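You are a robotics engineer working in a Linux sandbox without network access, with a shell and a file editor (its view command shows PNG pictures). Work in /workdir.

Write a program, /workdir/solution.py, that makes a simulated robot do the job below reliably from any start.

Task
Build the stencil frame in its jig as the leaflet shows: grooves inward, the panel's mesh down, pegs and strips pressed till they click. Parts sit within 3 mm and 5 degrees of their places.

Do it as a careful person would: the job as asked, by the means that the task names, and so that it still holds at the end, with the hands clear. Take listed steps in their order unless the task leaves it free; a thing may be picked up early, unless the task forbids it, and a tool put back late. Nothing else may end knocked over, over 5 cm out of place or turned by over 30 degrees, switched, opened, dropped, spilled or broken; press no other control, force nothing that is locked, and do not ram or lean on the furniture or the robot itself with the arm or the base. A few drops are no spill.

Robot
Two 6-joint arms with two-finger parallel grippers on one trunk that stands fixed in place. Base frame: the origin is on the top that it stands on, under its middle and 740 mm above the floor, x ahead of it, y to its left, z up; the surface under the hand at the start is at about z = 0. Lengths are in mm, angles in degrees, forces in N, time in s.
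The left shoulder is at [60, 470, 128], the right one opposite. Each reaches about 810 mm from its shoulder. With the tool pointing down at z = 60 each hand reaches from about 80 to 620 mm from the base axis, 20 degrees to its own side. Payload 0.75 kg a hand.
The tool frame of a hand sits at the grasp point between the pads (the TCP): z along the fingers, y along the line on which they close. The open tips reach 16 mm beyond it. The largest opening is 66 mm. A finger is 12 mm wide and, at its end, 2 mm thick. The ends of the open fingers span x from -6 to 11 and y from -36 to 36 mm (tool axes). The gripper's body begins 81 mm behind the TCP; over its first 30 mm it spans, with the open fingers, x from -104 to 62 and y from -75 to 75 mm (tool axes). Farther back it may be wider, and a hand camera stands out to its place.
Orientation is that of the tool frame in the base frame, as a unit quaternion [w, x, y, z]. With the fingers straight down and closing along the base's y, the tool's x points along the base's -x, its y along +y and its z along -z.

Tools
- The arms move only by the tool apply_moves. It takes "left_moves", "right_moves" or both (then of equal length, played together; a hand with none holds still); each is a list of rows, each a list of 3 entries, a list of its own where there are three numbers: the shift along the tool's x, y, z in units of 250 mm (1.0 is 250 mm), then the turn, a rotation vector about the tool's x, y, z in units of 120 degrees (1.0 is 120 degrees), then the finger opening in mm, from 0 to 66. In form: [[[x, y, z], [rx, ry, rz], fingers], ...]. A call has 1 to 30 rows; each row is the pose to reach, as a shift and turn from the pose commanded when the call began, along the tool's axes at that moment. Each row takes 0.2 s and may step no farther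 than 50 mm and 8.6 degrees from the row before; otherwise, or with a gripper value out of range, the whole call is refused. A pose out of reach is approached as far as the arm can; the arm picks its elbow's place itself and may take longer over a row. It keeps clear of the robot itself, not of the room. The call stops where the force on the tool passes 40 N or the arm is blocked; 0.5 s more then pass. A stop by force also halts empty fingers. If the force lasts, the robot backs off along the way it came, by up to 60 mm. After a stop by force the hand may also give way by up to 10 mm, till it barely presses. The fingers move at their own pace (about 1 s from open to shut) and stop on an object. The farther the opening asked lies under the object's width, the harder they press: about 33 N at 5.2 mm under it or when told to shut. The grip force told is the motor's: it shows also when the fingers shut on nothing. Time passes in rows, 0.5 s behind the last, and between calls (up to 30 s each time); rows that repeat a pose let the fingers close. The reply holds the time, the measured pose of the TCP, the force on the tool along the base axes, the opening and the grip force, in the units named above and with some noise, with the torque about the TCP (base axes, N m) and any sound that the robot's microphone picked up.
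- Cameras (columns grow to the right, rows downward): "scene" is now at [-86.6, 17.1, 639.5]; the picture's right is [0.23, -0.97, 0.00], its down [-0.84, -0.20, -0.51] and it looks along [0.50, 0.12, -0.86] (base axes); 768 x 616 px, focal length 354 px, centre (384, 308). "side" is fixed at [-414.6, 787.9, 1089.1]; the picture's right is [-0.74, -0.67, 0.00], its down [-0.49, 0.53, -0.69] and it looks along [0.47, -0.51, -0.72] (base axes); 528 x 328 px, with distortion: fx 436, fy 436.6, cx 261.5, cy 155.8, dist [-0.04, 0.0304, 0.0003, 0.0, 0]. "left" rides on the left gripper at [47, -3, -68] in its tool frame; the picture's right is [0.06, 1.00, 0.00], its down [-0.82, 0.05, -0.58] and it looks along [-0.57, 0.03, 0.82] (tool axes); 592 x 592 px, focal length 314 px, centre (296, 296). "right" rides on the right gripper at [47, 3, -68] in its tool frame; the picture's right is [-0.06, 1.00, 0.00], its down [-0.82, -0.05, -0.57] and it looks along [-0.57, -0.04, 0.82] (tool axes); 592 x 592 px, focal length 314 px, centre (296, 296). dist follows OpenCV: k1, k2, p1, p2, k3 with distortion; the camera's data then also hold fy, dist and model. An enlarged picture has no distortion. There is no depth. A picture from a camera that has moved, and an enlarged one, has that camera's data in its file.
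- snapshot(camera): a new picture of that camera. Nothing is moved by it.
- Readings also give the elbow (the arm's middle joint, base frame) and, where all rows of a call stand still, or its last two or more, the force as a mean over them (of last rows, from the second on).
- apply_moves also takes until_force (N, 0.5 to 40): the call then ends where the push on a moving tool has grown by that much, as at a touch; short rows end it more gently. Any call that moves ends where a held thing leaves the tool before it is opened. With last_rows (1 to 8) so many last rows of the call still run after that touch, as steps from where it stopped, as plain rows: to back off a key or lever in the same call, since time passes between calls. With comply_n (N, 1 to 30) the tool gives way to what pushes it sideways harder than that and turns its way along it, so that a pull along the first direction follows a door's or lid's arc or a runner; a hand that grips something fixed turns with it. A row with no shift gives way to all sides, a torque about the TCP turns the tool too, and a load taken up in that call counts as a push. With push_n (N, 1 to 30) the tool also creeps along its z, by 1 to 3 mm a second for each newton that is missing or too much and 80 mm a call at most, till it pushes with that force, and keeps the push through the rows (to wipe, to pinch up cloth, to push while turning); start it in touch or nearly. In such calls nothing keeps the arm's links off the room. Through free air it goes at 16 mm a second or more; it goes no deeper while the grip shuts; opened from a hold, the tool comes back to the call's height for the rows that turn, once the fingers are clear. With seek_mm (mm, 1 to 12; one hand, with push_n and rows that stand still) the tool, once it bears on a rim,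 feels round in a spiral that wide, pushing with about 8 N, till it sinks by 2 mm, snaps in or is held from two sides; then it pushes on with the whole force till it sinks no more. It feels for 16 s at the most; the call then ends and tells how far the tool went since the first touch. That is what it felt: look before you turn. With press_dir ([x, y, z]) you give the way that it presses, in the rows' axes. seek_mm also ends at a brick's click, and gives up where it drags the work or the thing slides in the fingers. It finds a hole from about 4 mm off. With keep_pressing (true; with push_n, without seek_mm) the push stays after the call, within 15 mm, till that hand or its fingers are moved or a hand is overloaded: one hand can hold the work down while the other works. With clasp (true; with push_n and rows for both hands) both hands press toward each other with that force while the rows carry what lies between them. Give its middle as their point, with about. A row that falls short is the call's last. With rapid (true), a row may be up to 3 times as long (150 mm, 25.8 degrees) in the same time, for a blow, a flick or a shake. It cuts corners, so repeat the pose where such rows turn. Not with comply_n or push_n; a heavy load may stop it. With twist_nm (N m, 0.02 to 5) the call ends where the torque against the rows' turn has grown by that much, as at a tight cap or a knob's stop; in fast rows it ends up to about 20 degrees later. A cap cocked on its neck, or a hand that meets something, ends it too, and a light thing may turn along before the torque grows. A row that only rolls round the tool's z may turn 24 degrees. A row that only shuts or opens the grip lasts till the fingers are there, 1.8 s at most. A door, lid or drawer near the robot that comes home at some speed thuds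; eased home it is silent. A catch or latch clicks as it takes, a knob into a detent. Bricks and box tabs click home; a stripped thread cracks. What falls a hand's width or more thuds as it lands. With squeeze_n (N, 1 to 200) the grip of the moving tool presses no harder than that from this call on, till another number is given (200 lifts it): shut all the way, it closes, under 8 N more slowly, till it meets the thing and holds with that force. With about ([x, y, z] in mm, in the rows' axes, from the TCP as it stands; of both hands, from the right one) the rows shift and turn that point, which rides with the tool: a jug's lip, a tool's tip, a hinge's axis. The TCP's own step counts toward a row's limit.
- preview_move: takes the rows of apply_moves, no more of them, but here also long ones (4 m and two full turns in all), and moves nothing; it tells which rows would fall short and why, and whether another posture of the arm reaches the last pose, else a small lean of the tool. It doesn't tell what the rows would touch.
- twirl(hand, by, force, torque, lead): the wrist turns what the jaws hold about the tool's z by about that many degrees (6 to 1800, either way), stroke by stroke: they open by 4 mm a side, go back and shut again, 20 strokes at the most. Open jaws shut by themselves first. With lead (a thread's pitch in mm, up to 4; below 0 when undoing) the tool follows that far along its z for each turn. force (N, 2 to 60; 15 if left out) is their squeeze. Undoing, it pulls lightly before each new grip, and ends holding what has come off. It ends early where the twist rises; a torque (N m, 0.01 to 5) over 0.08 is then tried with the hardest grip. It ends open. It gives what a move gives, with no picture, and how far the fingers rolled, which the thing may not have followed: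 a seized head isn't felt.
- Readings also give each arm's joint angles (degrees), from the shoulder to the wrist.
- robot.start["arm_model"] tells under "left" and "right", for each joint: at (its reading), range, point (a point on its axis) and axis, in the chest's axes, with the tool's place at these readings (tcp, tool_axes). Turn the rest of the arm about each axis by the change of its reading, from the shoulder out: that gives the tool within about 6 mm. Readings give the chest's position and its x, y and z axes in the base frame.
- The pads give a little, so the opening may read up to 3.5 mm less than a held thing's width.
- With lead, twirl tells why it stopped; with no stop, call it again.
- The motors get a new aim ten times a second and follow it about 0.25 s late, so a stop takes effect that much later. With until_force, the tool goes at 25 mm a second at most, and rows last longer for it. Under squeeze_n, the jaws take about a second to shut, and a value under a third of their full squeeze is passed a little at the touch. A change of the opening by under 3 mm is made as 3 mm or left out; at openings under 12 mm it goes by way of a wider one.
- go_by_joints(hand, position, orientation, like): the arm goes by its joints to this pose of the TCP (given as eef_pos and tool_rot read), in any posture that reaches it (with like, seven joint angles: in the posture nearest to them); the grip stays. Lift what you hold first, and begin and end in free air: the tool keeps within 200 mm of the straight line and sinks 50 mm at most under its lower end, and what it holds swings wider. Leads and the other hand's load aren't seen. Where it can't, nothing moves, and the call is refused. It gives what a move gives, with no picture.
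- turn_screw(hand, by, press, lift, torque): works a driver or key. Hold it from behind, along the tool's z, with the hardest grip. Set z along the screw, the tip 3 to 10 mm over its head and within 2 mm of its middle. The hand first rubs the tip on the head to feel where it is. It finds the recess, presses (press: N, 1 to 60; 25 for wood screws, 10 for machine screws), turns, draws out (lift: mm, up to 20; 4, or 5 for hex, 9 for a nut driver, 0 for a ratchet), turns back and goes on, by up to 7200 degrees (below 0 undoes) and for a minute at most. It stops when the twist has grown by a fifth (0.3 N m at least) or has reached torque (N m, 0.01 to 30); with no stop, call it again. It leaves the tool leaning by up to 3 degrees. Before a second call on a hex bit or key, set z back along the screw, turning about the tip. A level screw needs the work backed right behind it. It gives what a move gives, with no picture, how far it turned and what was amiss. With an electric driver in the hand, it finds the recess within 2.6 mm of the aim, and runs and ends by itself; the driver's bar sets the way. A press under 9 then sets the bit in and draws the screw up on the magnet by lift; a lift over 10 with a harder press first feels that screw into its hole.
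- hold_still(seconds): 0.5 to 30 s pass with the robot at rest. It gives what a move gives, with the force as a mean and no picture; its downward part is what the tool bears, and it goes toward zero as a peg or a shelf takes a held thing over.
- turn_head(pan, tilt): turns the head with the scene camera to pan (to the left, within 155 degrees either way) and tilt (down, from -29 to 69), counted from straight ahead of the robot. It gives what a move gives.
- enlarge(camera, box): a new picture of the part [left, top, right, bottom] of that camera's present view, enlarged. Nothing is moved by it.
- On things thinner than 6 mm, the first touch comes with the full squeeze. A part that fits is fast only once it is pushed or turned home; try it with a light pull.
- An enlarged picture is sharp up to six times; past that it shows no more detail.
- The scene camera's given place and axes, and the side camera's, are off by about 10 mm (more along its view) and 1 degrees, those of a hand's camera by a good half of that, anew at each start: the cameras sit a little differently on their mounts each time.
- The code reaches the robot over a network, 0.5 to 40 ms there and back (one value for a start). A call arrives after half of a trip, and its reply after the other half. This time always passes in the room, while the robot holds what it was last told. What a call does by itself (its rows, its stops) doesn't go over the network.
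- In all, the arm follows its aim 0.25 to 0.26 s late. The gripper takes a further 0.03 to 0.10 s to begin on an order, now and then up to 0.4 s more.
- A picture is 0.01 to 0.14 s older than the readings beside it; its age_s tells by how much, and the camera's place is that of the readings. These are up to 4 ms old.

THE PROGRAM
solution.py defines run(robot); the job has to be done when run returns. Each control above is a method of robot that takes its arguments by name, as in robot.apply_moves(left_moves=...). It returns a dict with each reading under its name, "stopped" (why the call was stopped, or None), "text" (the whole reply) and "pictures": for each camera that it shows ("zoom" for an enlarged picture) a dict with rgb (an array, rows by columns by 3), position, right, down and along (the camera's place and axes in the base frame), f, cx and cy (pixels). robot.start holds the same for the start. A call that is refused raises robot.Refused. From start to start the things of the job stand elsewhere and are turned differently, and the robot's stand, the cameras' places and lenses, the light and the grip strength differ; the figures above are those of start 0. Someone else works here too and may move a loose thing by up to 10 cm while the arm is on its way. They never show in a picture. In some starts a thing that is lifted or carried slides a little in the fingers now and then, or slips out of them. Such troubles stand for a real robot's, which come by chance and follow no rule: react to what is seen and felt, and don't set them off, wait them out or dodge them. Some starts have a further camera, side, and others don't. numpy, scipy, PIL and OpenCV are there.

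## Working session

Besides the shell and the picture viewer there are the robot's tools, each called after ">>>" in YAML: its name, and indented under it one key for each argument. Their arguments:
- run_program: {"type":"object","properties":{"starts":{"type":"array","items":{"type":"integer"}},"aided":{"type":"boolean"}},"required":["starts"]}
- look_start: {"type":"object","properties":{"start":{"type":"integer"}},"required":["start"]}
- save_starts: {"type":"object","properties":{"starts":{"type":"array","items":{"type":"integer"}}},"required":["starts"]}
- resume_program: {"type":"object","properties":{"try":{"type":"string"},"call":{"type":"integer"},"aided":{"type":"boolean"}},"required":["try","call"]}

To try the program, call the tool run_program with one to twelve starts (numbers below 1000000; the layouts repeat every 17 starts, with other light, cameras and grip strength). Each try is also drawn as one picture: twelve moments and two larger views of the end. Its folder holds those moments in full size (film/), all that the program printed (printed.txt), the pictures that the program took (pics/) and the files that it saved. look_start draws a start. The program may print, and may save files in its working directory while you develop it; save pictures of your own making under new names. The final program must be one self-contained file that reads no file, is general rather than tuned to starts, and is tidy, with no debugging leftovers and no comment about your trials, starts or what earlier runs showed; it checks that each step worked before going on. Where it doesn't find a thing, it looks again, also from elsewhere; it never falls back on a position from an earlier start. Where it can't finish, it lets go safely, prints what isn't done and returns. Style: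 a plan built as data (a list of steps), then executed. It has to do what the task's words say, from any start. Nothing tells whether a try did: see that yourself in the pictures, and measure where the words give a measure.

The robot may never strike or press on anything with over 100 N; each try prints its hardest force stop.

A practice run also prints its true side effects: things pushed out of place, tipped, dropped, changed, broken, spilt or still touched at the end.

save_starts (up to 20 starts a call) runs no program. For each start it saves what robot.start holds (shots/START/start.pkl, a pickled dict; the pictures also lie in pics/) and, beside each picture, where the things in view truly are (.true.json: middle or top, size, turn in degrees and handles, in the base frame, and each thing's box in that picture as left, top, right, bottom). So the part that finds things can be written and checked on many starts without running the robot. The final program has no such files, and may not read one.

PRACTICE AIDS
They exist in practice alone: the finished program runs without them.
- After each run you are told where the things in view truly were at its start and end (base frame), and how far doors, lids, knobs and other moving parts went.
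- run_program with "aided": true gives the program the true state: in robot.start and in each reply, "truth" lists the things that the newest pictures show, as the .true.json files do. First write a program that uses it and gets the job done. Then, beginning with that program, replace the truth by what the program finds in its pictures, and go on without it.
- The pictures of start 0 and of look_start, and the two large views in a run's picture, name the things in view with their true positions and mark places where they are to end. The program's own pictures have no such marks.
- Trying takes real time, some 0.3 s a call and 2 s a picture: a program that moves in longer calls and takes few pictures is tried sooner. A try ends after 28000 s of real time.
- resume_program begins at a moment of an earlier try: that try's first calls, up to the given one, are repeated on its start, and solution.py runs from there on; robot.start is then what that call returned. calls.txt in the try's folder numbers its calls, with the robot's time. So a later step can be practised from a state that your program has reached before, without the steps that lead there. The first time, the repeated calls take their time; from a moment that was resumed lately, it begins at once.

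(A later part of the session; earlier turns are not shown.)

```bash
cd /workdir && wc -l src/*.py
```

```text
    11 src/0_head.py
    88 src/a_math.py
   117 src/b_shape.py
   100 src/c_parts.py
   209 src/d_fit.py
   101 src/e_arm.py
    68 src/f_terrain.py
   188 src/g_hand.py
   106 src/h_survey.py
   252 src/i_find.py
   145 src/j_room.py
   190 src/k_grasp.py
   272 src/l_cell.py
   106 src/m_plan.py
   144 src/n_watch.py
   316 src/o_skill.py
    82 src/p_job.py
  2495 total
```

```bash
cd /workdir && cat src/o_skill.py src/p_job.py
```

```text
# ---------------------------------------------------------------- picking, passing, seating and pressing

ENTRY = {'long bar': 9, 'short bar': 10, 'peg': 18, 'panel': 15, 'strip': 9}     # height over its place at which a part goes in
SLACK = {'long bar': (0.7, 0.7, 1.5, 0.8, 0.8, 0.35), 'short bar': (0.5, 0.5, 1.5, 0.7, 0.7, 0.4),
         'peg': (0.6, 0.6, 1.8, 2.5, 2.5, 8), 'panel': (0.6, 0.6, 1.8, 0.9, 0.9, 0.35), 'strip': (0.5, 0.5, 1.6, 1.5, 1.5, 0.8)}
REACHING = (1.0, 1.0, 1.0, 2.5, 2.5, 2.5)
LAYING = (0.33, 0.33, 1.0, 0.6, 0.6, 0.16)
NUDGES = np.array([(0, 0, 0), (0, 0, 0), (0, 0, 0), (0.6, 0.6, 0), (-0.6, -0.6, 0), (0.6, -0.6, 0), (-0.6, 0.6, 0), (0, 0, 0)])
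FORCES = (5, 9, 13, 17, 21, 25, 29, 33)


def reach_for(hand, goal):
    """Brings the open fingers round a part, along their length."""
    if hand.slide(goal @ back(18), 15):
        hand.settle(goal @ back(18), PINCH, np.multiply(REACHING, (1.3, 1.3, 3, 1, 1, 1)), 3)
    left = hand.settle(goal, PINCH, REACHING, 4) if hand.sure and hand.slide(goal, 7, 1) else math.inf
    say('    reach', left, gap(goal @ pose(at=PINCH), hand.tool @ pose(at=PINCH)))
    if left > 3:
        raise Trouble('something is in the way of the fingers')


def close_on(hand, part, hold):
    hand.set_fingers(0, 2)
    say('    close', hold.width, hand.opening, hand.reply[hand.name + '_grasp_force'])
    if not max(hold.width - 5, 1) < hand.opening < hold.width + 3:
        hand.set_fingers(hold.opening)
        raise Trouble(f'the fingers missed a {part.kind}')
    hand.held, hand.width = part, hand.opening


def centred(hand, at, hold):
    """The grip on a part that was at a pose, once the pads have drawn it into line between them."""
    step = gap(ORIGIN, inverse(at @ hold.grip @ pose(at=PINCH)) @ hand.tool @ pose(at=PINCH)) * (1, 0, 1, 0, 1, 0)
    return hold.grip @ pose(at=PINCH) @ nudged(ORIGIN, step) @ pose(at=-PINCH)


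def wring_out(hand, middle):
    """Draws a standing peg out of its seat, turning it to and fro: it may sit so tight that it would lift the board."""
    start, risen = hand.tool, 0

    def turned(angles, heights):
        return hand.arm.joints(np.array([pose(rot_z(a), middle + h * UP) @ pose(at=-middle) @ start for a, h in zip(angles, heights)]))

    def limit(angles):
        postures = turned(angles, 0 * angles + 8)
        fine = (joint_room(postures) > 1) & (np.abs(np.diff(np.vstack([hand.q, postures]), axis=0)).max(1) < 25)
        return np.r_[0, angles][np.cumprod(fine).sum()]

    ends = [0] + [limit(np.arange(5, 61, 5) * way) for way in (-1, 1)] * 6
    for first, last in zip(ends, ends[1:]):
        steps = np.linspace(0, 1, abs(last - first) // 7 + 2)[1:]
        hand.follow(turned(first + steps * (last - first), risen + steps * 2))
        risen = min(risen + 2, hand.tool[2, 3] - start[2, 3] + 3)
        say('    wring', last, risen, hand.tool[2, 3] - start[2, 3], hand.reply[hand.name + '_ft_force'], hand.opening)
        if risen > 13:
            break
    hand.follow(turned(np.linspace(last, 0, 10), np.linspace(risen, risen + 3, 10)))


def pick_up(cell, part, onward):
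    """Takes a loose part and lifts it. Gives the hand that holds it."""
    for _ in range(4):
        hold = plan_pick(cell, part, onward)
        hand = hold.hand
        cell.park(cell.other(hand))
        hand.asked = float(hold.opening)
        cell.travel(hand, hand.arm.joints(hold.at @ hold.grip @ back(STAND_BACK)), 3)
        before = [at for at, _ in attitudes(cell, part)]
        watch_lying(cell, hand, part)
        now = [at for at, _ in attitudes(cell, part)]
        if len(now) == len(before):
            at = now[np.argmin([norm(b - hold.at) for b in before])]
            costs, openings = standing(hand, np.array([at @ hold.grip]), np.array([hold.width]), cell.room(part))
            if np.isfinite(costs[0]) and norm(gap(at, hold.at) / (6, 6, 6, 10, 10, 10)) < 1:
                break
    else:
        raise Trouble(f'a {part.kind} cannot be made out')
    hand.asked = float(openings[0])
    reach_for(hand, at @ hold.grip)
    grip, as_it_lay = centred(hand, at, hold), inverse(part.pose) @ hand.tool
    close_on(hand, part, hold)
    hand.grip = grip
    if part.kind == 'peg' and part.pose[2, 2] > 0.95 and cell.room(part).wider(7).clearance(carry(part.pose, [(0, 0, -15)])) < -3:
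        wring_out(hand, part.pose[:3, 3])
    hand.slide(shifted(hand.tool, 30 * UP), 10, 2)
    watch_held(cell, hand, grips=[as_it_lay] if part.kind == 'strip' else [])
    return hand


def hand_over(cell, giver, hold):
    """Passes a part to the other hand, unless a close look shows that the two grips don't go together."""
    part, taker = giver.held, hold.hand
    cell.park(taker)
    cell.travel(giver, giver.arm.joints(hold.at @ giver.grip))
    taker.asked = float(hold.opening)
    cell.travel(taker, taker.arm.joints(giver.tool @ inverse(giver.grip) @ hold.grip @ back(STAND_BACK)), 3)
    at = watch_held(cell, giver, taker)[taker] @ part.pose
    if not np.isfinite(passing(giver.grip, giver.width, hold.grip[None], [hold.width], 1.0)[0]):
        return
    try:
        reach_for(taker, at @ hold.grip)
        grip = centred(taker, at, hold)
        close_on(taker, part, hold)
    except Trouble as trouble:
        print(f'passing a {part.kind}: {trouble}')
        taker.slide(taker.tool @ back(STAND_BACK), 14, 2)
        watch_held(cell, giver, taker)
        return
    taker.grip, giver.held = grip, None
    giver.set_fingers(giver.width + TAKING_ROOM + 2, 1)
    giver.slide(giver.tool @ back(STAND_BACK), 14, 2)
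    watch_held(cell, taker, giver)


def set_down(cell, hand):
    """Lays the part in a hand on a bare spot of the table."""
    tool, opening = resting_place(cell, hand)
    say('  set down', hand.held.kind, (tool @ inverse(hand.grip))[:3, 3], (tool @ inverse(hand.grip))[2, :3])
    cell.park(cell.other(hand))
    cell.travel(hand, hand.arm.joints(shifted(tool, 35 * UP)))
    hand.slide(tool, 6, 1)
    let_go(hand, opening)


def let_go(hand, opening):
    hand.held.pose, hand.held = hand.tool @ inverse(hand.grip), None
    hand.set_fingers(opening, 1)
    hand.slide(hand.tool @ back(STAND_BACK), 12, 3)


def height_over(hand, place):
    """How far the part in a hand is above a place."""
    return (hand.tool @ inverse(hand.grip))[2, 3] - place[2, 3]


def foot_of(hand):
    """The middle of the held part's underside, in the tool's axes."""
    return carry(inverse(hand.grip), hand.held.shape.low * Z)


def enter(hand, place):
    """Lines a part up just over its place and lowers it gently. Gives how deep it went in; -inf if it was blocked."""
    kind, foot = hand.held.kind, foot_of(hand)
    q = hand.arm.joints(shifted(place, (ENTRY[kind] - 0.5) * UP) @ hand.grip)
    down = np.array([0, -1 / hand.arm.slopes(q, foot)[2, 1], 0, 0, 0, 0])      # the shoulder alone lowers it most exactly
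    hover = hand.arm.tool(q - 3.5 * down)
    hand.slide(hover, 6)
    left = hand.settle(hover, foot, SLACK[kind]) if hand.sure else math.inf
    say('    hover', left, gap(hover @ pose(at=foot), hand.tool @ pose(at=foot)))
    if not np.isfinite(left):
        hand.sure = False
        return -math.inf
    hand.ease(down * (height_over(hand, place) - ENTRY[kind] + 5), 4)
    say('    enter', height_over(hand, place) - ENTRY[kind], gap(place, hand.tool @ inverse(hand.grip)), carry(hand.tool, foot)[:2] - place[:2, 3])
    return ENTRY[kind] - height_over(hand, place)


def push_in(hand, place):
    """Pushes a peg or a strip in as far as the fingers may go. Tells whether it went."""
    kind, foot = hand.held.kind, foot_of(hand)
    if kind == 'peg':       # bring its tip over the lower bar's hole
        over = shifted(place, 11.5 * UP) @ hand.grip
        hand.slide(over, 3)
        left = hand.settle(over, foot, SLACK[kind], 5)
        say('    lower', left, gap(over @ pose(at=foot), hand.tool @ pose(at=foot)))
    lowest = place[2, 3] + hand.held.shape.low[2] + LET_GO[kind] + 1
    tool = shifted(place, min(height_over(hand, place), 8) * UP) @ hand.grip
    return carry(hand.tool, foot)[2] < lowest or hand.bear_down(tool, foot, FORCES[:6], lowest) < lowest or hand.clicked


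def seat(cell, hand, index, turned, opening):
    """Puts the part in a hand into a place and lets it go."""
    part, helper, kind = hand.held, cell.other(hand), hand.held.kind
    over = shifted(place_of(cell, kind, index) @ turned, (ENTRY[kind] + 7) * UP)
    cell.park(helper)
    cell.travel(hand, hand.arm.joints(shifted(over, 18 * UP) @ hand.grip))
    hand.slide(over @ hand.grip, 10, 3)
    helper.asked, hand.clicked = WIDE, False
    view = viewpoint(cell, helper, hand, hand.q, over[:3, 3] + (part.shape.low[2] - 1) * UP)
    watchers = [hand] + [helper] * (view is not None)
    if view is not None:
        cell.travel(helper, view, 3)

    def aim():
        """Looks, and gives the place as the hand has to be sent to it, by the upper and by the lower bar."""
        frame = watch_held(cell, *watchers, zoom=2 if kind in SMALL else 1)[hand]
        return [frame @ place_of(cell, kind, index, makers) @ turned for makers in (None, ('long bar',) if kind == 'peg' else None)]

    def level_in(place):
        """Whether all of the part has gone in; one end may hang on the rim while the other turns in the fingers."""
        say('    level', off_place(part.shape, hand.tool @ inverse(hand.grip), place)[1] - LET_GO[kind])
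        return off_place(part.shape, hand.tool @ inverse(hand.grip), place)[1] < LET_GO[kind] + 4.5

    for nudge in NUDGES:
        place, lower = aim()
        depth = enter(hand, shifted(place, nudge))
        blocked = not hand.sure
        if kind in SMALL:
            say('    holes', (lower - place)[:2, 3])
            if depth > (2.5 if kind == 'peg' else 0.5) and push_in(hand, shifted(lower, nudge)):
                if kind == 'peg' or hand.clicked or level_in(aim()[0]):
                    break
        elif depth > 2.5:
            hand.slide(shifted(place, (LET_GO[kind] + 0.7) * UP) @ hand.grip, 4, 3)
            place = aim()[0]
            if level_in(place):
                place = shifted(place, LET_GO[kind] * UP)
                left = hand.settle(place @ hand.grip, foot_of(hand), np.multiply(LAYING, 2 if kind == 'panel' else 1), 14)
                say('    lay', left, gap(place, hand.tool @ inverse(hand.grip)))
                break
        hand.slide(shifted(hand.tool, (over[2, 3] - (hand.tool @ inverse(hand.grip))[2, 3]) * UP), 5, 3)
        if blocked:
            raise Trouble(f'something is in the way of a {kind}')
        hand.make_sure()
    else:
        raise Trouble(f'a {kind} will not go in')
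    left_at = LET_GO[kind] if kind in SMALL and not hand.clicked else 0
    part.place, part.home = index, hand.clicked and kind in SMALL
    try:
        let_go(hand, opening)
    finally:
        part.pose = shifted(place_of(cell, kind, index) @ turned, left_at * UP)
    if kind not in SMALL:
        check_seated(cell, part, part.pose, watchers)


def check_seated(cell, part, place, watchers):
    """Counts a bar or the panel as loose again unless it lies flat and well enough for what follows."""
    watch_seated(cell, part, watchers)
    aside, height = off_place(part.shape, part.pose, place)
    say('    seated', aside, height, gap(place, part.pose))
    if height > (3.5 if part.kind == 'panel' else 2.5) or aside > (3.5 if part.kind == 'panel' else 1.2 + 0.3 * part.tries):
        part.tries += 1
        cell.unseat(part)
    else:
        part.pose = nudged(place, gap(place, part.pose) * (1, 1, 0, 0, 0, 1))


def bring(cell, part):
    """Takes a part that is in a hand to a free place, from hand to hand if need be."""
    for _ in range(6):
        hand = next(h for h in cell.hands if h.held)
        room, turns = cell.room(), alike(part.kind)
        ways = seating(cell, part.kind, hand, turns @ hand.grip, np.full(len(turns), hand.width), room)
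        cost, index, k = min(((costs.min(), index, costs.argmin()) for index, (costs, _) in ways.items()), default=(np.inf, 0, 0))
        start = Hold(hand, hand.grip, hand.width, None, None)
        total, holds = chain_of_holds(part.kind, [(0, cost, start)], finishing(cell, part.kind, room), cell.hands, room)
        say('  plan', hand.name, cost, total, index, holds and [(h.hand.name, float(h.width), round(angle_between(h.grip[:3, 2], -UP))) for h in holds])
        if holds is None:
            break
        if len(holds) == 1:
            return seat(cell, hand, index, turns[k], ways[index][1][k])
        hand_over(cell, hand, holds[1])
    raise Trouble(f'a {part.kind} cannot be brought to its place')


def fit_part(cell, kind):
    """Fetches a part of a kind and seats it, or else clears away one that is in the way."""
    if not cell.loose(kind):
        cell.survey(cell.head_view())
    if not cell.loose(kind):
        cell.look_around(kind)
    part = next_part(cell, kind)
    origin = part.pose[:3, 3]
    try:
        hand = pick_up(cell, part, part.kind == kind)
    except Trouble:
        cell.mishaps.append(origin)
        raise
    if part.kind == kind:
        bring(cell, part)
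    else:
        set_down(cell, hand)


def pressing_pose(cell, point, noise):
    """The hand, and the pose of its tool, that can best press down on a point with shut fingers."""
    tools = np.array([pose(turn(rot_z(way) @ X * lean) @ rot_z(yaw) @ DOWN) for yaw in range(0, 360, 30)
                      for lean in range(0, 41, 10) for way in range(0, 360 if lean else 1, 30)])
    ends = carry(tools, [(x, y, 16) for x in (-1.45, 8.45) for y in (-2.1, 2.1)])
    lowest = ends[..., 2] < ends[..., 2].min(1, keepdims=True) + 0.4
    tools = shifted(tools, point - (ends * lowest[..., None]).sum(1) / lowest.sum(1, keepdims=True))
    room, ways = cell.room(), []
    for hand in cell.hands:
        costs = standing(hand, shifted(tools, 9 * UP), np.zeros(len(tools)), room)[0] + 8 * (1 + tools[:, 2, 2])
        costs += np.nan_to_num(np.abs(hand.arm.joints(tools) - hand.q).max(1)) / 100 + cell.rng.uniform(0, noise)
        ways.append((costs.min(), hand, tools[costs.argmin()]))
    cost, hand, tool = min(ways, key=lambda way: way[0])
    if not np.isfinite(cost):
        raise Trouble('neither hand can press there')
    return hand, tool


def press_part(cell, kind):
    """Presses a peg or a strip down till it clicks."""
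    part = next(p for p in cell.seated(kind) if not p.home)
    along = (0, 14, -14)[part.tries % 3] * (kind == 'strip')
    top = carry(part.pose, (along, 0, part.shape.high[2]))
    home = PLACES[kind][part.place][2, 3] + part.shape.high[2]
    hand, tool = pressing_pose(cell, top, 3 * part.tries)
    tip = carry(inverse(tool), top)
    cell.park(cell.other(hand))
    hand.asked, hand.clicked = 0.0, False
    cell.travel(hand, hand.arm.joints(shifted(tool, 25 * UP)))
    hand.slide(shifted(tool, 4 * UP), 10)
    hand.settle(shifted(tool, 4 * UP), tip, (1, 1, 2, 4, 4, 8), 4)
    proud = hand.bear_down(tool, tip, FORCES, home - 4) - home
    say('    pressed', hand.clicked, proud)
    part.pose = shifted(part.pose, (home - top[2] + (0 if hand.clicked else max(proud, 0))) * UP)
    part.tries += 1
    part.home = hand.clicked or part.tries > 2 and proud < (2 if kind == 'strip' else 1.3)
    hand.slide(shifted(hand.tool, 25 * UP), 12)
    if not part.home:
        if part.tries > 2:
            part.place, part.tries = None, 0
        raise Trouble(f'a {kind} has not clicked')
# ---------------------------------------------------------------- the job

Step = collections.namedtuple('Step', 'name action done')
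PATIENCE = 9        # how often a step is begun before the job is given up


def free_hands(cell):
    """After a trouble: empties both hands and takes them out of the way."""
    for hand in cell.hands:
        part, hand.held, hand.learnt = hand.held, None, np.zeros((2, 6))
        if part:
            hand.set_fingers(0, 4)
            if hand.opening > 2:
                hand.held, hand.width = part, hand.opening
            else:
                cell.parts.remove(part)
                cell.mishaps.append(hand.tool[:3, 3] * (1, 1, 0))
    for hand in sorted(cell.hands, key=lambda h: h.held is not None):
        if hand.held:
            with contextlib.suppress(Trouble):
                watch_held(cell, hand)
            set_down(cell, hand)
        elif cell.room().for_travel(hand, hand.q[None], cell.beside(hand)).min() < 15:
            path = hand.line(hand.tool @ back(STAND_BACK), 12)
            hand.follow([hand.q] + list(itertools.takewhile(lambda q: joint_room(q) > -3, path)))
        cell.park(hand)


def inspect(cell):
    """With both hands clear, looks whether everything is still in its place."""
    view = cell.head_view()
    for part in cell.parts:
        if not cell.still_there(part, view):
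            print(f'A {part.kind} cannot be made out in its place.')
    cell.inspected = True


def build_plan(cell):
    """The steps in the leaflet's order, each with the test of whether it is done."""
    plan = [Step('find the jig and the parts', cell.find_jig, lambda: cell.base is not None)]
    plan += [Step(f'calibrate the {hand.name} arm', functools.partial(cell.calibrate, hand), lambda h=hand: h in cell.calibrated)
             for hand in cell.hands]
    for kind, count in KIT.items():
        for number in range(1, count + 1):
            plan.append(Step(f'seat {kind} {number}', functools.partial(fit_part, cell, kind),
                             lambda k=kind, n=number: len(cell.seated(k)) >= n))
            if kind in SMALL:
                plan.append(Step(f'press {kind} {number} till it clicks', functools.partial(press_part, cell, kind),
                                 lambda k=kind, n=number: sum(p.home for p in cell.seated(k)) >= n))
    return plan + [Step('clear the hands and look the frame over', functools.partial(inspect, cell), lambda: cell.inspected)]


def execute(cell, plan):
    """Always does the first step that isn't done; after a trouble it first frees the hands and looks again."""
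    begun, troubled = collections.Counter(), False
    while (step := next((s for s in plan if not s.done()), None)) and begun[step] < PATIENCE:
        try:
            if troubled:
                free_hands(cell)
                cell.survey(cell.head_view())
                troubled = False
            else:
                say('STEP', step.name, cell.robot.n, cell.robot.clock)
                begun[step] += 1
                step.action()
        except Exception as trouble:
            print(f'{step.name}: {trouble}')
            say('TROUBLE', step.name, trouble, cell.robot.n, blame(trouble))
            begun[step] += troubled
            troubled = cell.base is not None


def run(robot):
    cell = Cell(robot)
    plan = build_plan(cell)
    execute(cell, plan)
    undone = [step.name for step in plan if not step.done()]
    for _ in range(3 if undone and cell.base is not None else 0):
        with contextlib.suppress(Trouble, robot.Refused):
            free_hands(cell)
            break
    print('Not done: ' + '; '.join(undone) if undone else 'The frame is built.')
```

```bash
cd /workdir && cat src/k_grasp.py src/m_plan.py
```

```text
# ---------------------------------------------------------------- ways of holding the parts

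PINCH = np.array([3.5, 0, 11])      # the middle of the pads' ends, in the tool's axes
STAND_BACK = 55                     # a gripper comes and goes along its fingers for so many mm
X, Y, Z = np.eye(3)


def bar_pinches(reach):
    places = list(itertools.product(range(-reach, reach + 1, 25), (1, -1)))
    return ([((x, 0, -side), Y, -side * Z, 45, 34, abs(x) / 50) for x, side in places]
            + [((x, 8 * side, 0), Z, -side * Y, 45, 20, 1 + abs(x) / 50) for x, side in places])


# Where the pads meet, the axis they close along, the way they come, how far that may lean, width, cost.
PINCHES = {
    'long bar': bar_pinches(75),
    'short bar': bar_pinches(50),
    'panel': [((x, 64.25, 7), Y, -Z, 45, 10.5, abs(x) / 50) for x in (-60, -30, 0, 30, 60)]
    + [((94.25, y, 7), X, -Z, 45, 10.5, 1 + abs(y) / 50) for y in (-30, 0, 30)],
    'peg': [((0, 0, 9.5), Y, -Z, 120, 18, 0), ((0, 0, -8), Y, Z, 120, 7.8, 0.3), ((2, 0, -7), Y, -X, 30, 7.8, 1.5),
            ((10, 0, 9), Z, -X, 0, 12, 3.2), ((1, 0, 0), Z, -X, 0, 30, 2.5)],
    'strip': [((x, 0, z), Y, -Z, 60, 23, abs(x) / 30 + (z - 5.5) / 2) for x in (-22, -11, 0, 11, 22) for z in (5.5, 7.5)]
    + [((x, 0, 1.5), Y, Z, 60, 23, 0.5 + abs(x) / 30) for x in (-22, 0, 22)]
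    + [((x, 0, -5.5), Y, Z, 45, 5.2, 1 + abs(x) / 30) for x in (-18, 0, 18)]
    + [((x, 10, 4.5), Z, -Y, 30, 8, 1 + abs(x) / 30) for x in (-22, -11, 0, 11, 22)]}
SYMMETRY = {'long bar': 1, 'short bar': 1, 'panel': 2, 'strip': 2, 'peg': 24}       # turns about z that change nothing


def alike(kind):
    return np.array([pose(rot_z(360 * i / SYMMETRY[kind])) for i in range(SYMMETRY[kind])])


def grippers_apart(tools, opening, other_opening):
    """The room between a gripper at each of some poses and another one at the origin; palms count as larger."""
    room = apart(tools, opening, [(PALM, ORIGIN)]).min(0) - 8
    fingers, palm = apart(tools, opening, [(fingers_at(round(other_opening) * 10), ORIGIN)])
    return np.min([room, fingers, palm - 8], 0)


class Grasps:
    """The tool's poses in a part's frame by which it can be held; those that its symmetry makes alike are adjacent."""

    def __init__(self, kind):
        shape, rows = SHAPES[kind], []
        for place, axis, way, lean, width, cost in PINCHES[kind]:
            for angle, spin in itertools.product(range(-lean, lean + 1, 15), (0,) if kind == 'peg' and lean > 90 else (0, 180)):
                grip = pose(np.c_[np.cross(axis, way), axis, way] @ rot_y(angle) @ rot_z(spin), place) @ pose(at=-PINCH)
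                skin = carry(inverse(grip), shape.skin(4))
                if PALM.distance(skin).min() > 8 and fingers_at(round(width) * 10 + 60).distance(skin).min() > 0.9:
                    rows += [(turned @ grip, width, cost) for turned in alike(kind)]
        self.kind = kind
        self.grips, self.widths, self.costs = (np.array(column) for column in zip(*rows))

    def hold(self, hand, index):
        return Hold(hand, self.grips[index], self.widths[index], self.widths[index] + TAKING_ROOM, None)

    def best_alike(self, costs):
        copies = SYMMETRY[self.kind]
        return np.repeat(costs.reshape(-1, copies).min(1), copies)


GRASPS = {kind: Grasps(kind) for kind in KIT}


def strain(arm, tools):
    """A cost for coming near the limits of the joints, at some poses and on the way there."""
    spare = np.minimum(joint_room(arm.joints(tools)), joint_room(arm.joints(tools @ back(STAND_BACK))) + 3)
    return np.where(spare > 5, 10 / np.clip(spare, 5, 25), np.inf)


def standing(hand, tools, widths, room):
    """The cost of having the gripper at each of some poses near the table, and how far it may open there."""
    costs = strain(hand.arm, tools) + 5 * (1 + tools[:, 2, 2])
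    costs[(tools[:, 2, 2] > -0.4) | (joint_room(hand.arm.joints(shifted(tools, 35 * UP))) < 1)] = np.inf
    openings = np.zeros(len(tools))
    for width in np.unique(widths):
        index = np.flatnonzero(np.isfinite(costs) & (widths == width))
        index = index[room.for_fingers(tools[index], width, 1) > 0.7]
        spare = room.for_arm(hand.arm, hand.arm.joints(tools[index]), width + 14)
        index, (over, beside) = index[spare.min(0) > 5], spare[:, spare.min(0) > 5]
        extra = 15 / np.minimum(over, 30) + 10 * ramp(beside, 30, 8)
        for side, margin, penalty in ((7, 4, 0), (5, 2, 1), (3.5, 1, 3)):
            height = room.for_fingers(tools[index], width + 2 * side, margin)
            fit = height > 0.7
            openings[index[fit]] = width + 2 * side
            costs[index[fit]] += extra[fit] + penalty + 1.5 / np.minimum(height[fit], 3)
            index, extra = index[~fit], extra[~fit]
    return np.where(openings > 0, costs, np.inf), openings


def arms_apart(hand, postures, other, other_postures):
    """The distance between the middle lines of both forearms and wrists."""
    def line(arm, q):
        elbow, wrist, tool = arm.chain(q)
        palm = tool[..., :3, 3] - 110 * tool[..., :3, 2]
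        return np.stack([elbow + (wrist - elbow) * s for s in (0, 0.25, 0.5, 0.75, 1)] + [palm], -2)
    return norm(line(hand.arm, postures)[..., None, :] - line(other.arm, other_postures)[..., None, :, :], axis=-1).min((-1, -2))


@functools.lru_cache(maxsize=None)
def meeting_poses():
    """Poses for a part between the hands, low over the mat, in the base's frame."""
    rng = np.random.default_rng(2)
    turns = np.vstack([Rotation.random(4000, rng).as_matrix(),
                       [turn(np.r_[rng.normal(0, 12, 2), 0]) @ rot_z(rng.uniform(0, 360)) for _ in range(1500)]])
    return np.array([pose(rot, rng.uniform((170, -70, 90), (330, 70, 230))) for rot in turns])


def meeting(kind, giver, grip, taker, next_grip, room):
    """The best pose at which one hand can take a part from the other, or None."""
    poses = giver.arm.base @ meeting_poses()
    costs = meeting_poses()[:, :3, 3] @ (0.008, 0, 0.015) + (1 - poses[:, 2, 2]) * {'panel': 12, 'peg': 0}.get(kind, 1)
    for hand, at in ((giver, grip), (taker, next_grip)):
        tools = poses @ at
        costs = costs + 2 * strain(hand.arm, tools) + 2 * (1 + tools[:, 2, 2]) ** 2
    for at in poses[np.argsort(costs)[:min(np.isfinite(costs).sum(), 60)]]:
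        first, second = (hand.arm.joints(at @ g @ np.array([ORIGIN, back(STAND_BACK)])) for hand, g in ((giver, grip), (taker, next_grip)))
        if (min(room.for_arm(giver.arm, first, WIDE).min(), room.for_arm(taker.arm, second, WIDE).min(),
                room.wider(12).clearance(carry(at, SHAPES[kind].skin(10)))) > 35
                and arms_apart(giver, first[0], taker, second[0]) > 115):
            return at
    return None


Hold = collections.namedtuple('Hold', 'hand grip width opening at')     # at: the part's pose when it is taken
HAND_OVER = 3.0     # the cost of passing a part to the other hand
TAKING_ROOM = 12    # how much wider than the part the fingers open for it


def wrists_apart(grips, next_grips):
    return norm((grips @ back(110))[..., :3, 3] - (next_grips @ back(110))[..., :3, 3], axis=-1)


def passing(grips, widths, next_grips, next_widths, least=2.5):
    """For pairs of grips, the cost of passing a part from the first to the second."""
    seen, wrists = inverse(grips) @ next_grips, wrists_apart(grips, next_grips)
    widths, next_widths = np.broadcast_arrays(widths, next_widths)
    room = np.where(wrists > 120 + 4 * least, np.inf, 0)
    for a, b in set(zip(widths, next_widths)):
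        for mine, theirs, stand in ((a, b + TAKING_ROOM, 0), (a + TAKING_ROOM, b, 0), (a, b + TAKING_ROOM, 25)):
            live = (room > least) & (widths == a) & (next_widths == b)
            tools = seen[live] @ back(stand)
            room[live] = np.min([room[live], grippers_apart(tools, theirs, mine), grippers_apart(inverse(tools), mine, theirs)], 0)
    return np.where(room > least, HAND_OVER + 6 / np.clip(room, 2, 12) + ramp(wrists, 180, 130), np.inf)


def two_holds(grasps, starts, taker, finish, limit):
    """Chains of holds in which the other hand takes the part and seats it, the cheapest first."""
    grips, widths = np.array([h.grip for _, h in starts]), np.array([h.width for _, h in starts])
    costs = np.array([c for c, _ in starts])[:, None] + finish + grasps.costs
    costs[wrists_apart(grips[:, None], grasps.grips) < 130] = np.inf
    order = np.argsort(costs, axis=None)[:min((costs < limit - HAND_OVER).sum(), 6000)]
    for first in range(0, len(order), 400):
        a, b = np.unravel_index(order[first:first + 400], costs.shape)
        totals = costs[a, b] + passing(grips[a], widths[a], grasps.grips[b], grasps.widths[b])
        for k in np.argsort(totals)[:min((totals < limit).sum(), 25)]:
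            yield totals[k], [starts[a[k]][1], grasps.hold(taker, b[k])]


def three_holds(grasps, starts, helper, finish, limit):
    """Chains of holds in which the other hand takes the part and gives it back, the cheapest first."""
    def row(grip, width):
        return passing(grip, width, grasps.grips, grasps.widths) + grasps.costs / 2

    ends = finish + grasps.costs
    if starts[0][0] + ends.min() + 2 * HAND_OVER + 1 < limit:
        lasts = np.argsort(ends[::SYMMETRY[grasps.kind]])[:5] * SYMMETRY[grasps.kind]
        firsts = starts[:2] + list({h.width: (c, h) for c, h in starts[:1:-1]}.values())
        onward = grasps.best_alike(np.min([row(grasps.grips[i], grasps.widths[i]) + ends[i] for i in lasts], 0))
        totals = np.array([c + row(h.grip, h.width) + onward for c, h in firsts])
        for k in np.argsort(totals, axis=None)[:min((totals < limit).sum(), 25)]:
            a, b = np.unravel_index(k, totals.shape)
            yield totals[a, b], [firsts[a][1], grasps.hold(helper, b)]


def chain_of_holds(kind, starts, finish, hands, room):
    """The cost of the cheapest way to a place from one of some first holds, and its first one or two holds.

    starts lists a cost, the cost of seating from there and a hold; finish has that cost for each hand and grasp.
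    """
    best = min(((cost + seating, [hold]) for cost, seating, hold in starts), key=lambda way: way[0], default=(np.inf, None))
    best = best if np.isfinite(best[0]) else (np.inf, None)
    for chains, (giver, taker) in itertools.product((two_holds, three_holds), (hands, hands[::-1])):
        own = sorted(((cost, hold) for cost, _, hold in starts if hold.hand is giver), key=lambda start: start[0])
        for total, (first, second) in chains(GRASPS[kind], own, taker, finish[taker if chains is two_holds else giver], best[0]) if own else ():
            at = meeting(kind, giver, first.grip, taker, second.grip, room)
            if at is not None:
                best = total, [first, second._replace(at=at)]
                break
    return best
# ---------------------------------------------------------------- where the parts go, and by which hands

LET_GO = {'long bar': 1.3, 'short bar': 1.3, 'peg': 5, 'panel': 10, 'strip': 3}     # height over its place at which a part is left


def free_places(cell, kind):
    return [i for i in cell.open_places(kind) if not any(Part(kind, PLACES[kind][i]).overlaps(p) for p in cell.loose())]


def seating(cell, kind, hand, grips, widths, room):
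    """For each free place and each grip, the cost of setting the part down there and the opening to let it go."""
    return {i: standing(hand, shifted(PLACES[kind][i], LET_GO[kind] * UP) @ grips, widths, room) for i in free_places(cell, kind)}


def finishing(cell, kind, room):
    """For each hand and grasp, the least cost of seating a part."""
    grasps, out = GRASPS[kind], {}
    for hand in cell.hands:
        costs = [costs for costs, _ in seating(cell, kind, hand, grasps.grips, grasps.widths, room).values()]
        out[hand] = grasps.best_alike(np.min(costs + [np.inf + grasps.costs], 0))
    return out


def attitudes(cell, part):
    """The poses by which a part may be taken, with their costs: a tilted strip rights itself between the pads."""
    at = part.pose
    if part.kind == 'peg':
        axis = at[:3, 2]
        level = unit(np.cross(UP if abs(axis[2]) < 0.9 else X, axis))
        return [(pose(np.c_[np.cross(level, axis), level, axis], at[:3, 3]), 0)]
    racked = at[2, 2] > 0.9 and norm(carry(inverse(cell.board), at[:3, 3])[:2] - RACK_SLOTS, axis=1).min() < 6
    rolls = (0, 10, -10, 20, -20) if part.kind == 'strip' and not racked else (0,)
    return [(at @ pose(at=4.5 * Z) @ pose(rot_x(roll)) @ pose(at=-4.5 * Z), abs(roll) / 5) for roll in rolls]


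def first_holds(cell, part):
    """The cost, the number of the grasp and the hold for each way of picking a part up; shuffled where that has failed."""
    grasps, room, out = GRASPS[part.kind], cell.room(part), []
    poses, extras = zip(*attitudes(cell, part))
    for hand in cell.hands:
        costs, openings = np.moveaxis([standing(hand, at @ grasps.grips, grasps.widths, room) for at in poses], 1, 0)
        costs = costs + np.array(extras)[:, None] + grasps.costs
        costs += cell.mishaps_near(part) * (cell.rng.uniform(0, 2) + cell.rng.uniform(0, 2, len(grasps.costs)))
        out += [(costs[k, i], i, Hold(hand, grasps.grips[i], grasps.widths[i], openings[k, i], poses[k]))
                for i, k in enumerate(costs.argmin(0)) if np.isfinite(costs[k, i])]
    return out


def plan_pick(cell, part, onward):
    """The first hold on a lying part: one from which it can go on to a place, if that is wanted and possible."""
    room, firsts = cell.room(part), first_holds(cell, part)
    if not firsts:
        raise Trouble(f'there is no way to take a {part.kind}')
    if onward:
        finish = finishing(cell, part.kind, room)
        cost, holds = chain_of_holds(part.kind, [(c, finish[hold.hand][i], hold) for c, i, hold in firsts], finish, cell.hands, room)
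        say('  pick', part.kind, part.pose[:3, 3], 'tilt', angle_between(part.pose[:3, 2], UP), 'cost', cost, [(h.hand.name, float(h.width), float(h.opening), round(angle_between((h.at @ h.grip)[:3, 2], -UP))) for h in holds or ()])
        if holds:
            return holds[0]
    return min(firsts, key=lambda first: first[0])[2]


def covered(cell, part):
    """Whether another part lies on this one."""
    return cell.room(part).terrain.clearance(carry(part.pose, part.shape.skin(5))) < -4 and any(
        other.pose[2, 3] > part.pose[2, 3] + 2 and other.touches(part, 2) for other in cell.loose())


def next_part(cell, kind):
    """The part to take next: any that strays in the jig, else the easiest of a kind, else one that is in its way."""
    def effort(part):
        return min((cost for cost, _, _ in first_holds(cell, part)), default=np.inf) + 6 * covered(cell, part) + 3 * cell.mishaps_near(part)

    strays = [p for p in cell.loose() if (np.abs(carry(p.pose, p.shape.skin(10))[:, :2]) < (131, 101)).all(1).any()]
    for parts in (strays, cell.loose(kind)):
        efforts = [effort(p) for p in parts]
        if np.isfinite(efforts).any():
            return parts[np.argmin(efforts)]
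    nearest = [p for p in cell.loose() if any(p is not w and p.touches(w, 25) for w in cell.loose(kind)) and np.isfinite(effort(p))]
    if not nearest:
        raise Trouble(f'there is no way to take a {kind}')
    return min(nearest, key=effort)


def resting_place(cell, hand):
    """A pose of the tool, and an opening, at which the part in a hand can be let go just over a bare spot of the table."""
    part, room, rng, count = hand.held, cell.room(), cell.rng, 6000
    turns = np.array([rot_z(yaw) @ RESTING[part.kind][i] @ rot_z(roll * (part.kind == 'peg')) @ hand.grip[:3, :3] for yaw, roll, i
                      in zip(*rng.uniform(0, 360, (2, count)), rng.integers(len(RESTING[part.kind]), size=count))])
    turns[::2] = Rotation.from_rotvec(rng.normal(0, 0.3, (count // 2, 3))).as_matrix() @ turns[::2]
    tools = np.tile(ORIGIN, (count, 1, 1))
    tools[:, :3, :3], tools[:, :3, 3] = turns, carry(cell.base, rng.uniform((130, -400, 0), (560, 400, 0), (count, 3)))
    tools = tools[tools[:, 2, 2] < -0.4]
    skins = carry(tools @ inverse(hand.grip), part.shape.skin(8))
    under = room.terrain.clearance(skins)
    lift = np.maximum(1.5 - under, 1 - room.for_fingers(tools, hand.width + 14, 4))
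    bare = (room.wider(35).clearance(skins) > under - 1) & (skins[..., 2].min(1) - under < BOARD_TOP + 1)
    tools, fall = shifted(tools, lift[:, None] * UP)[bare], (under + lift)[bare]
    costs, openings = standing(hand, tools, np.full(len(tools), hand.width), room)
    poses = tools @ inverse(hand.grip)
    costs += fall / 2 + np.array([oddness(part.kind, at) for at in poses]) / 3 + 3 * (poses[:, 2, 2] < 0.9) * (part.kind != 'peg')
    costs[distance_from(room.posts, carry(poses, part.shape.box)) < 70] = np.inf
    costs += norm(carry(inverse(cell.base), poses[:, :3, 3])[:, :2] - (300, 0), axis=1) / 150
    if not np.isfinite(costs).any():
        raise Trouble(f'there is no room to put a {part.kind} down')
    return tools[costs.argmin()], openings[costs.argmin()]
```

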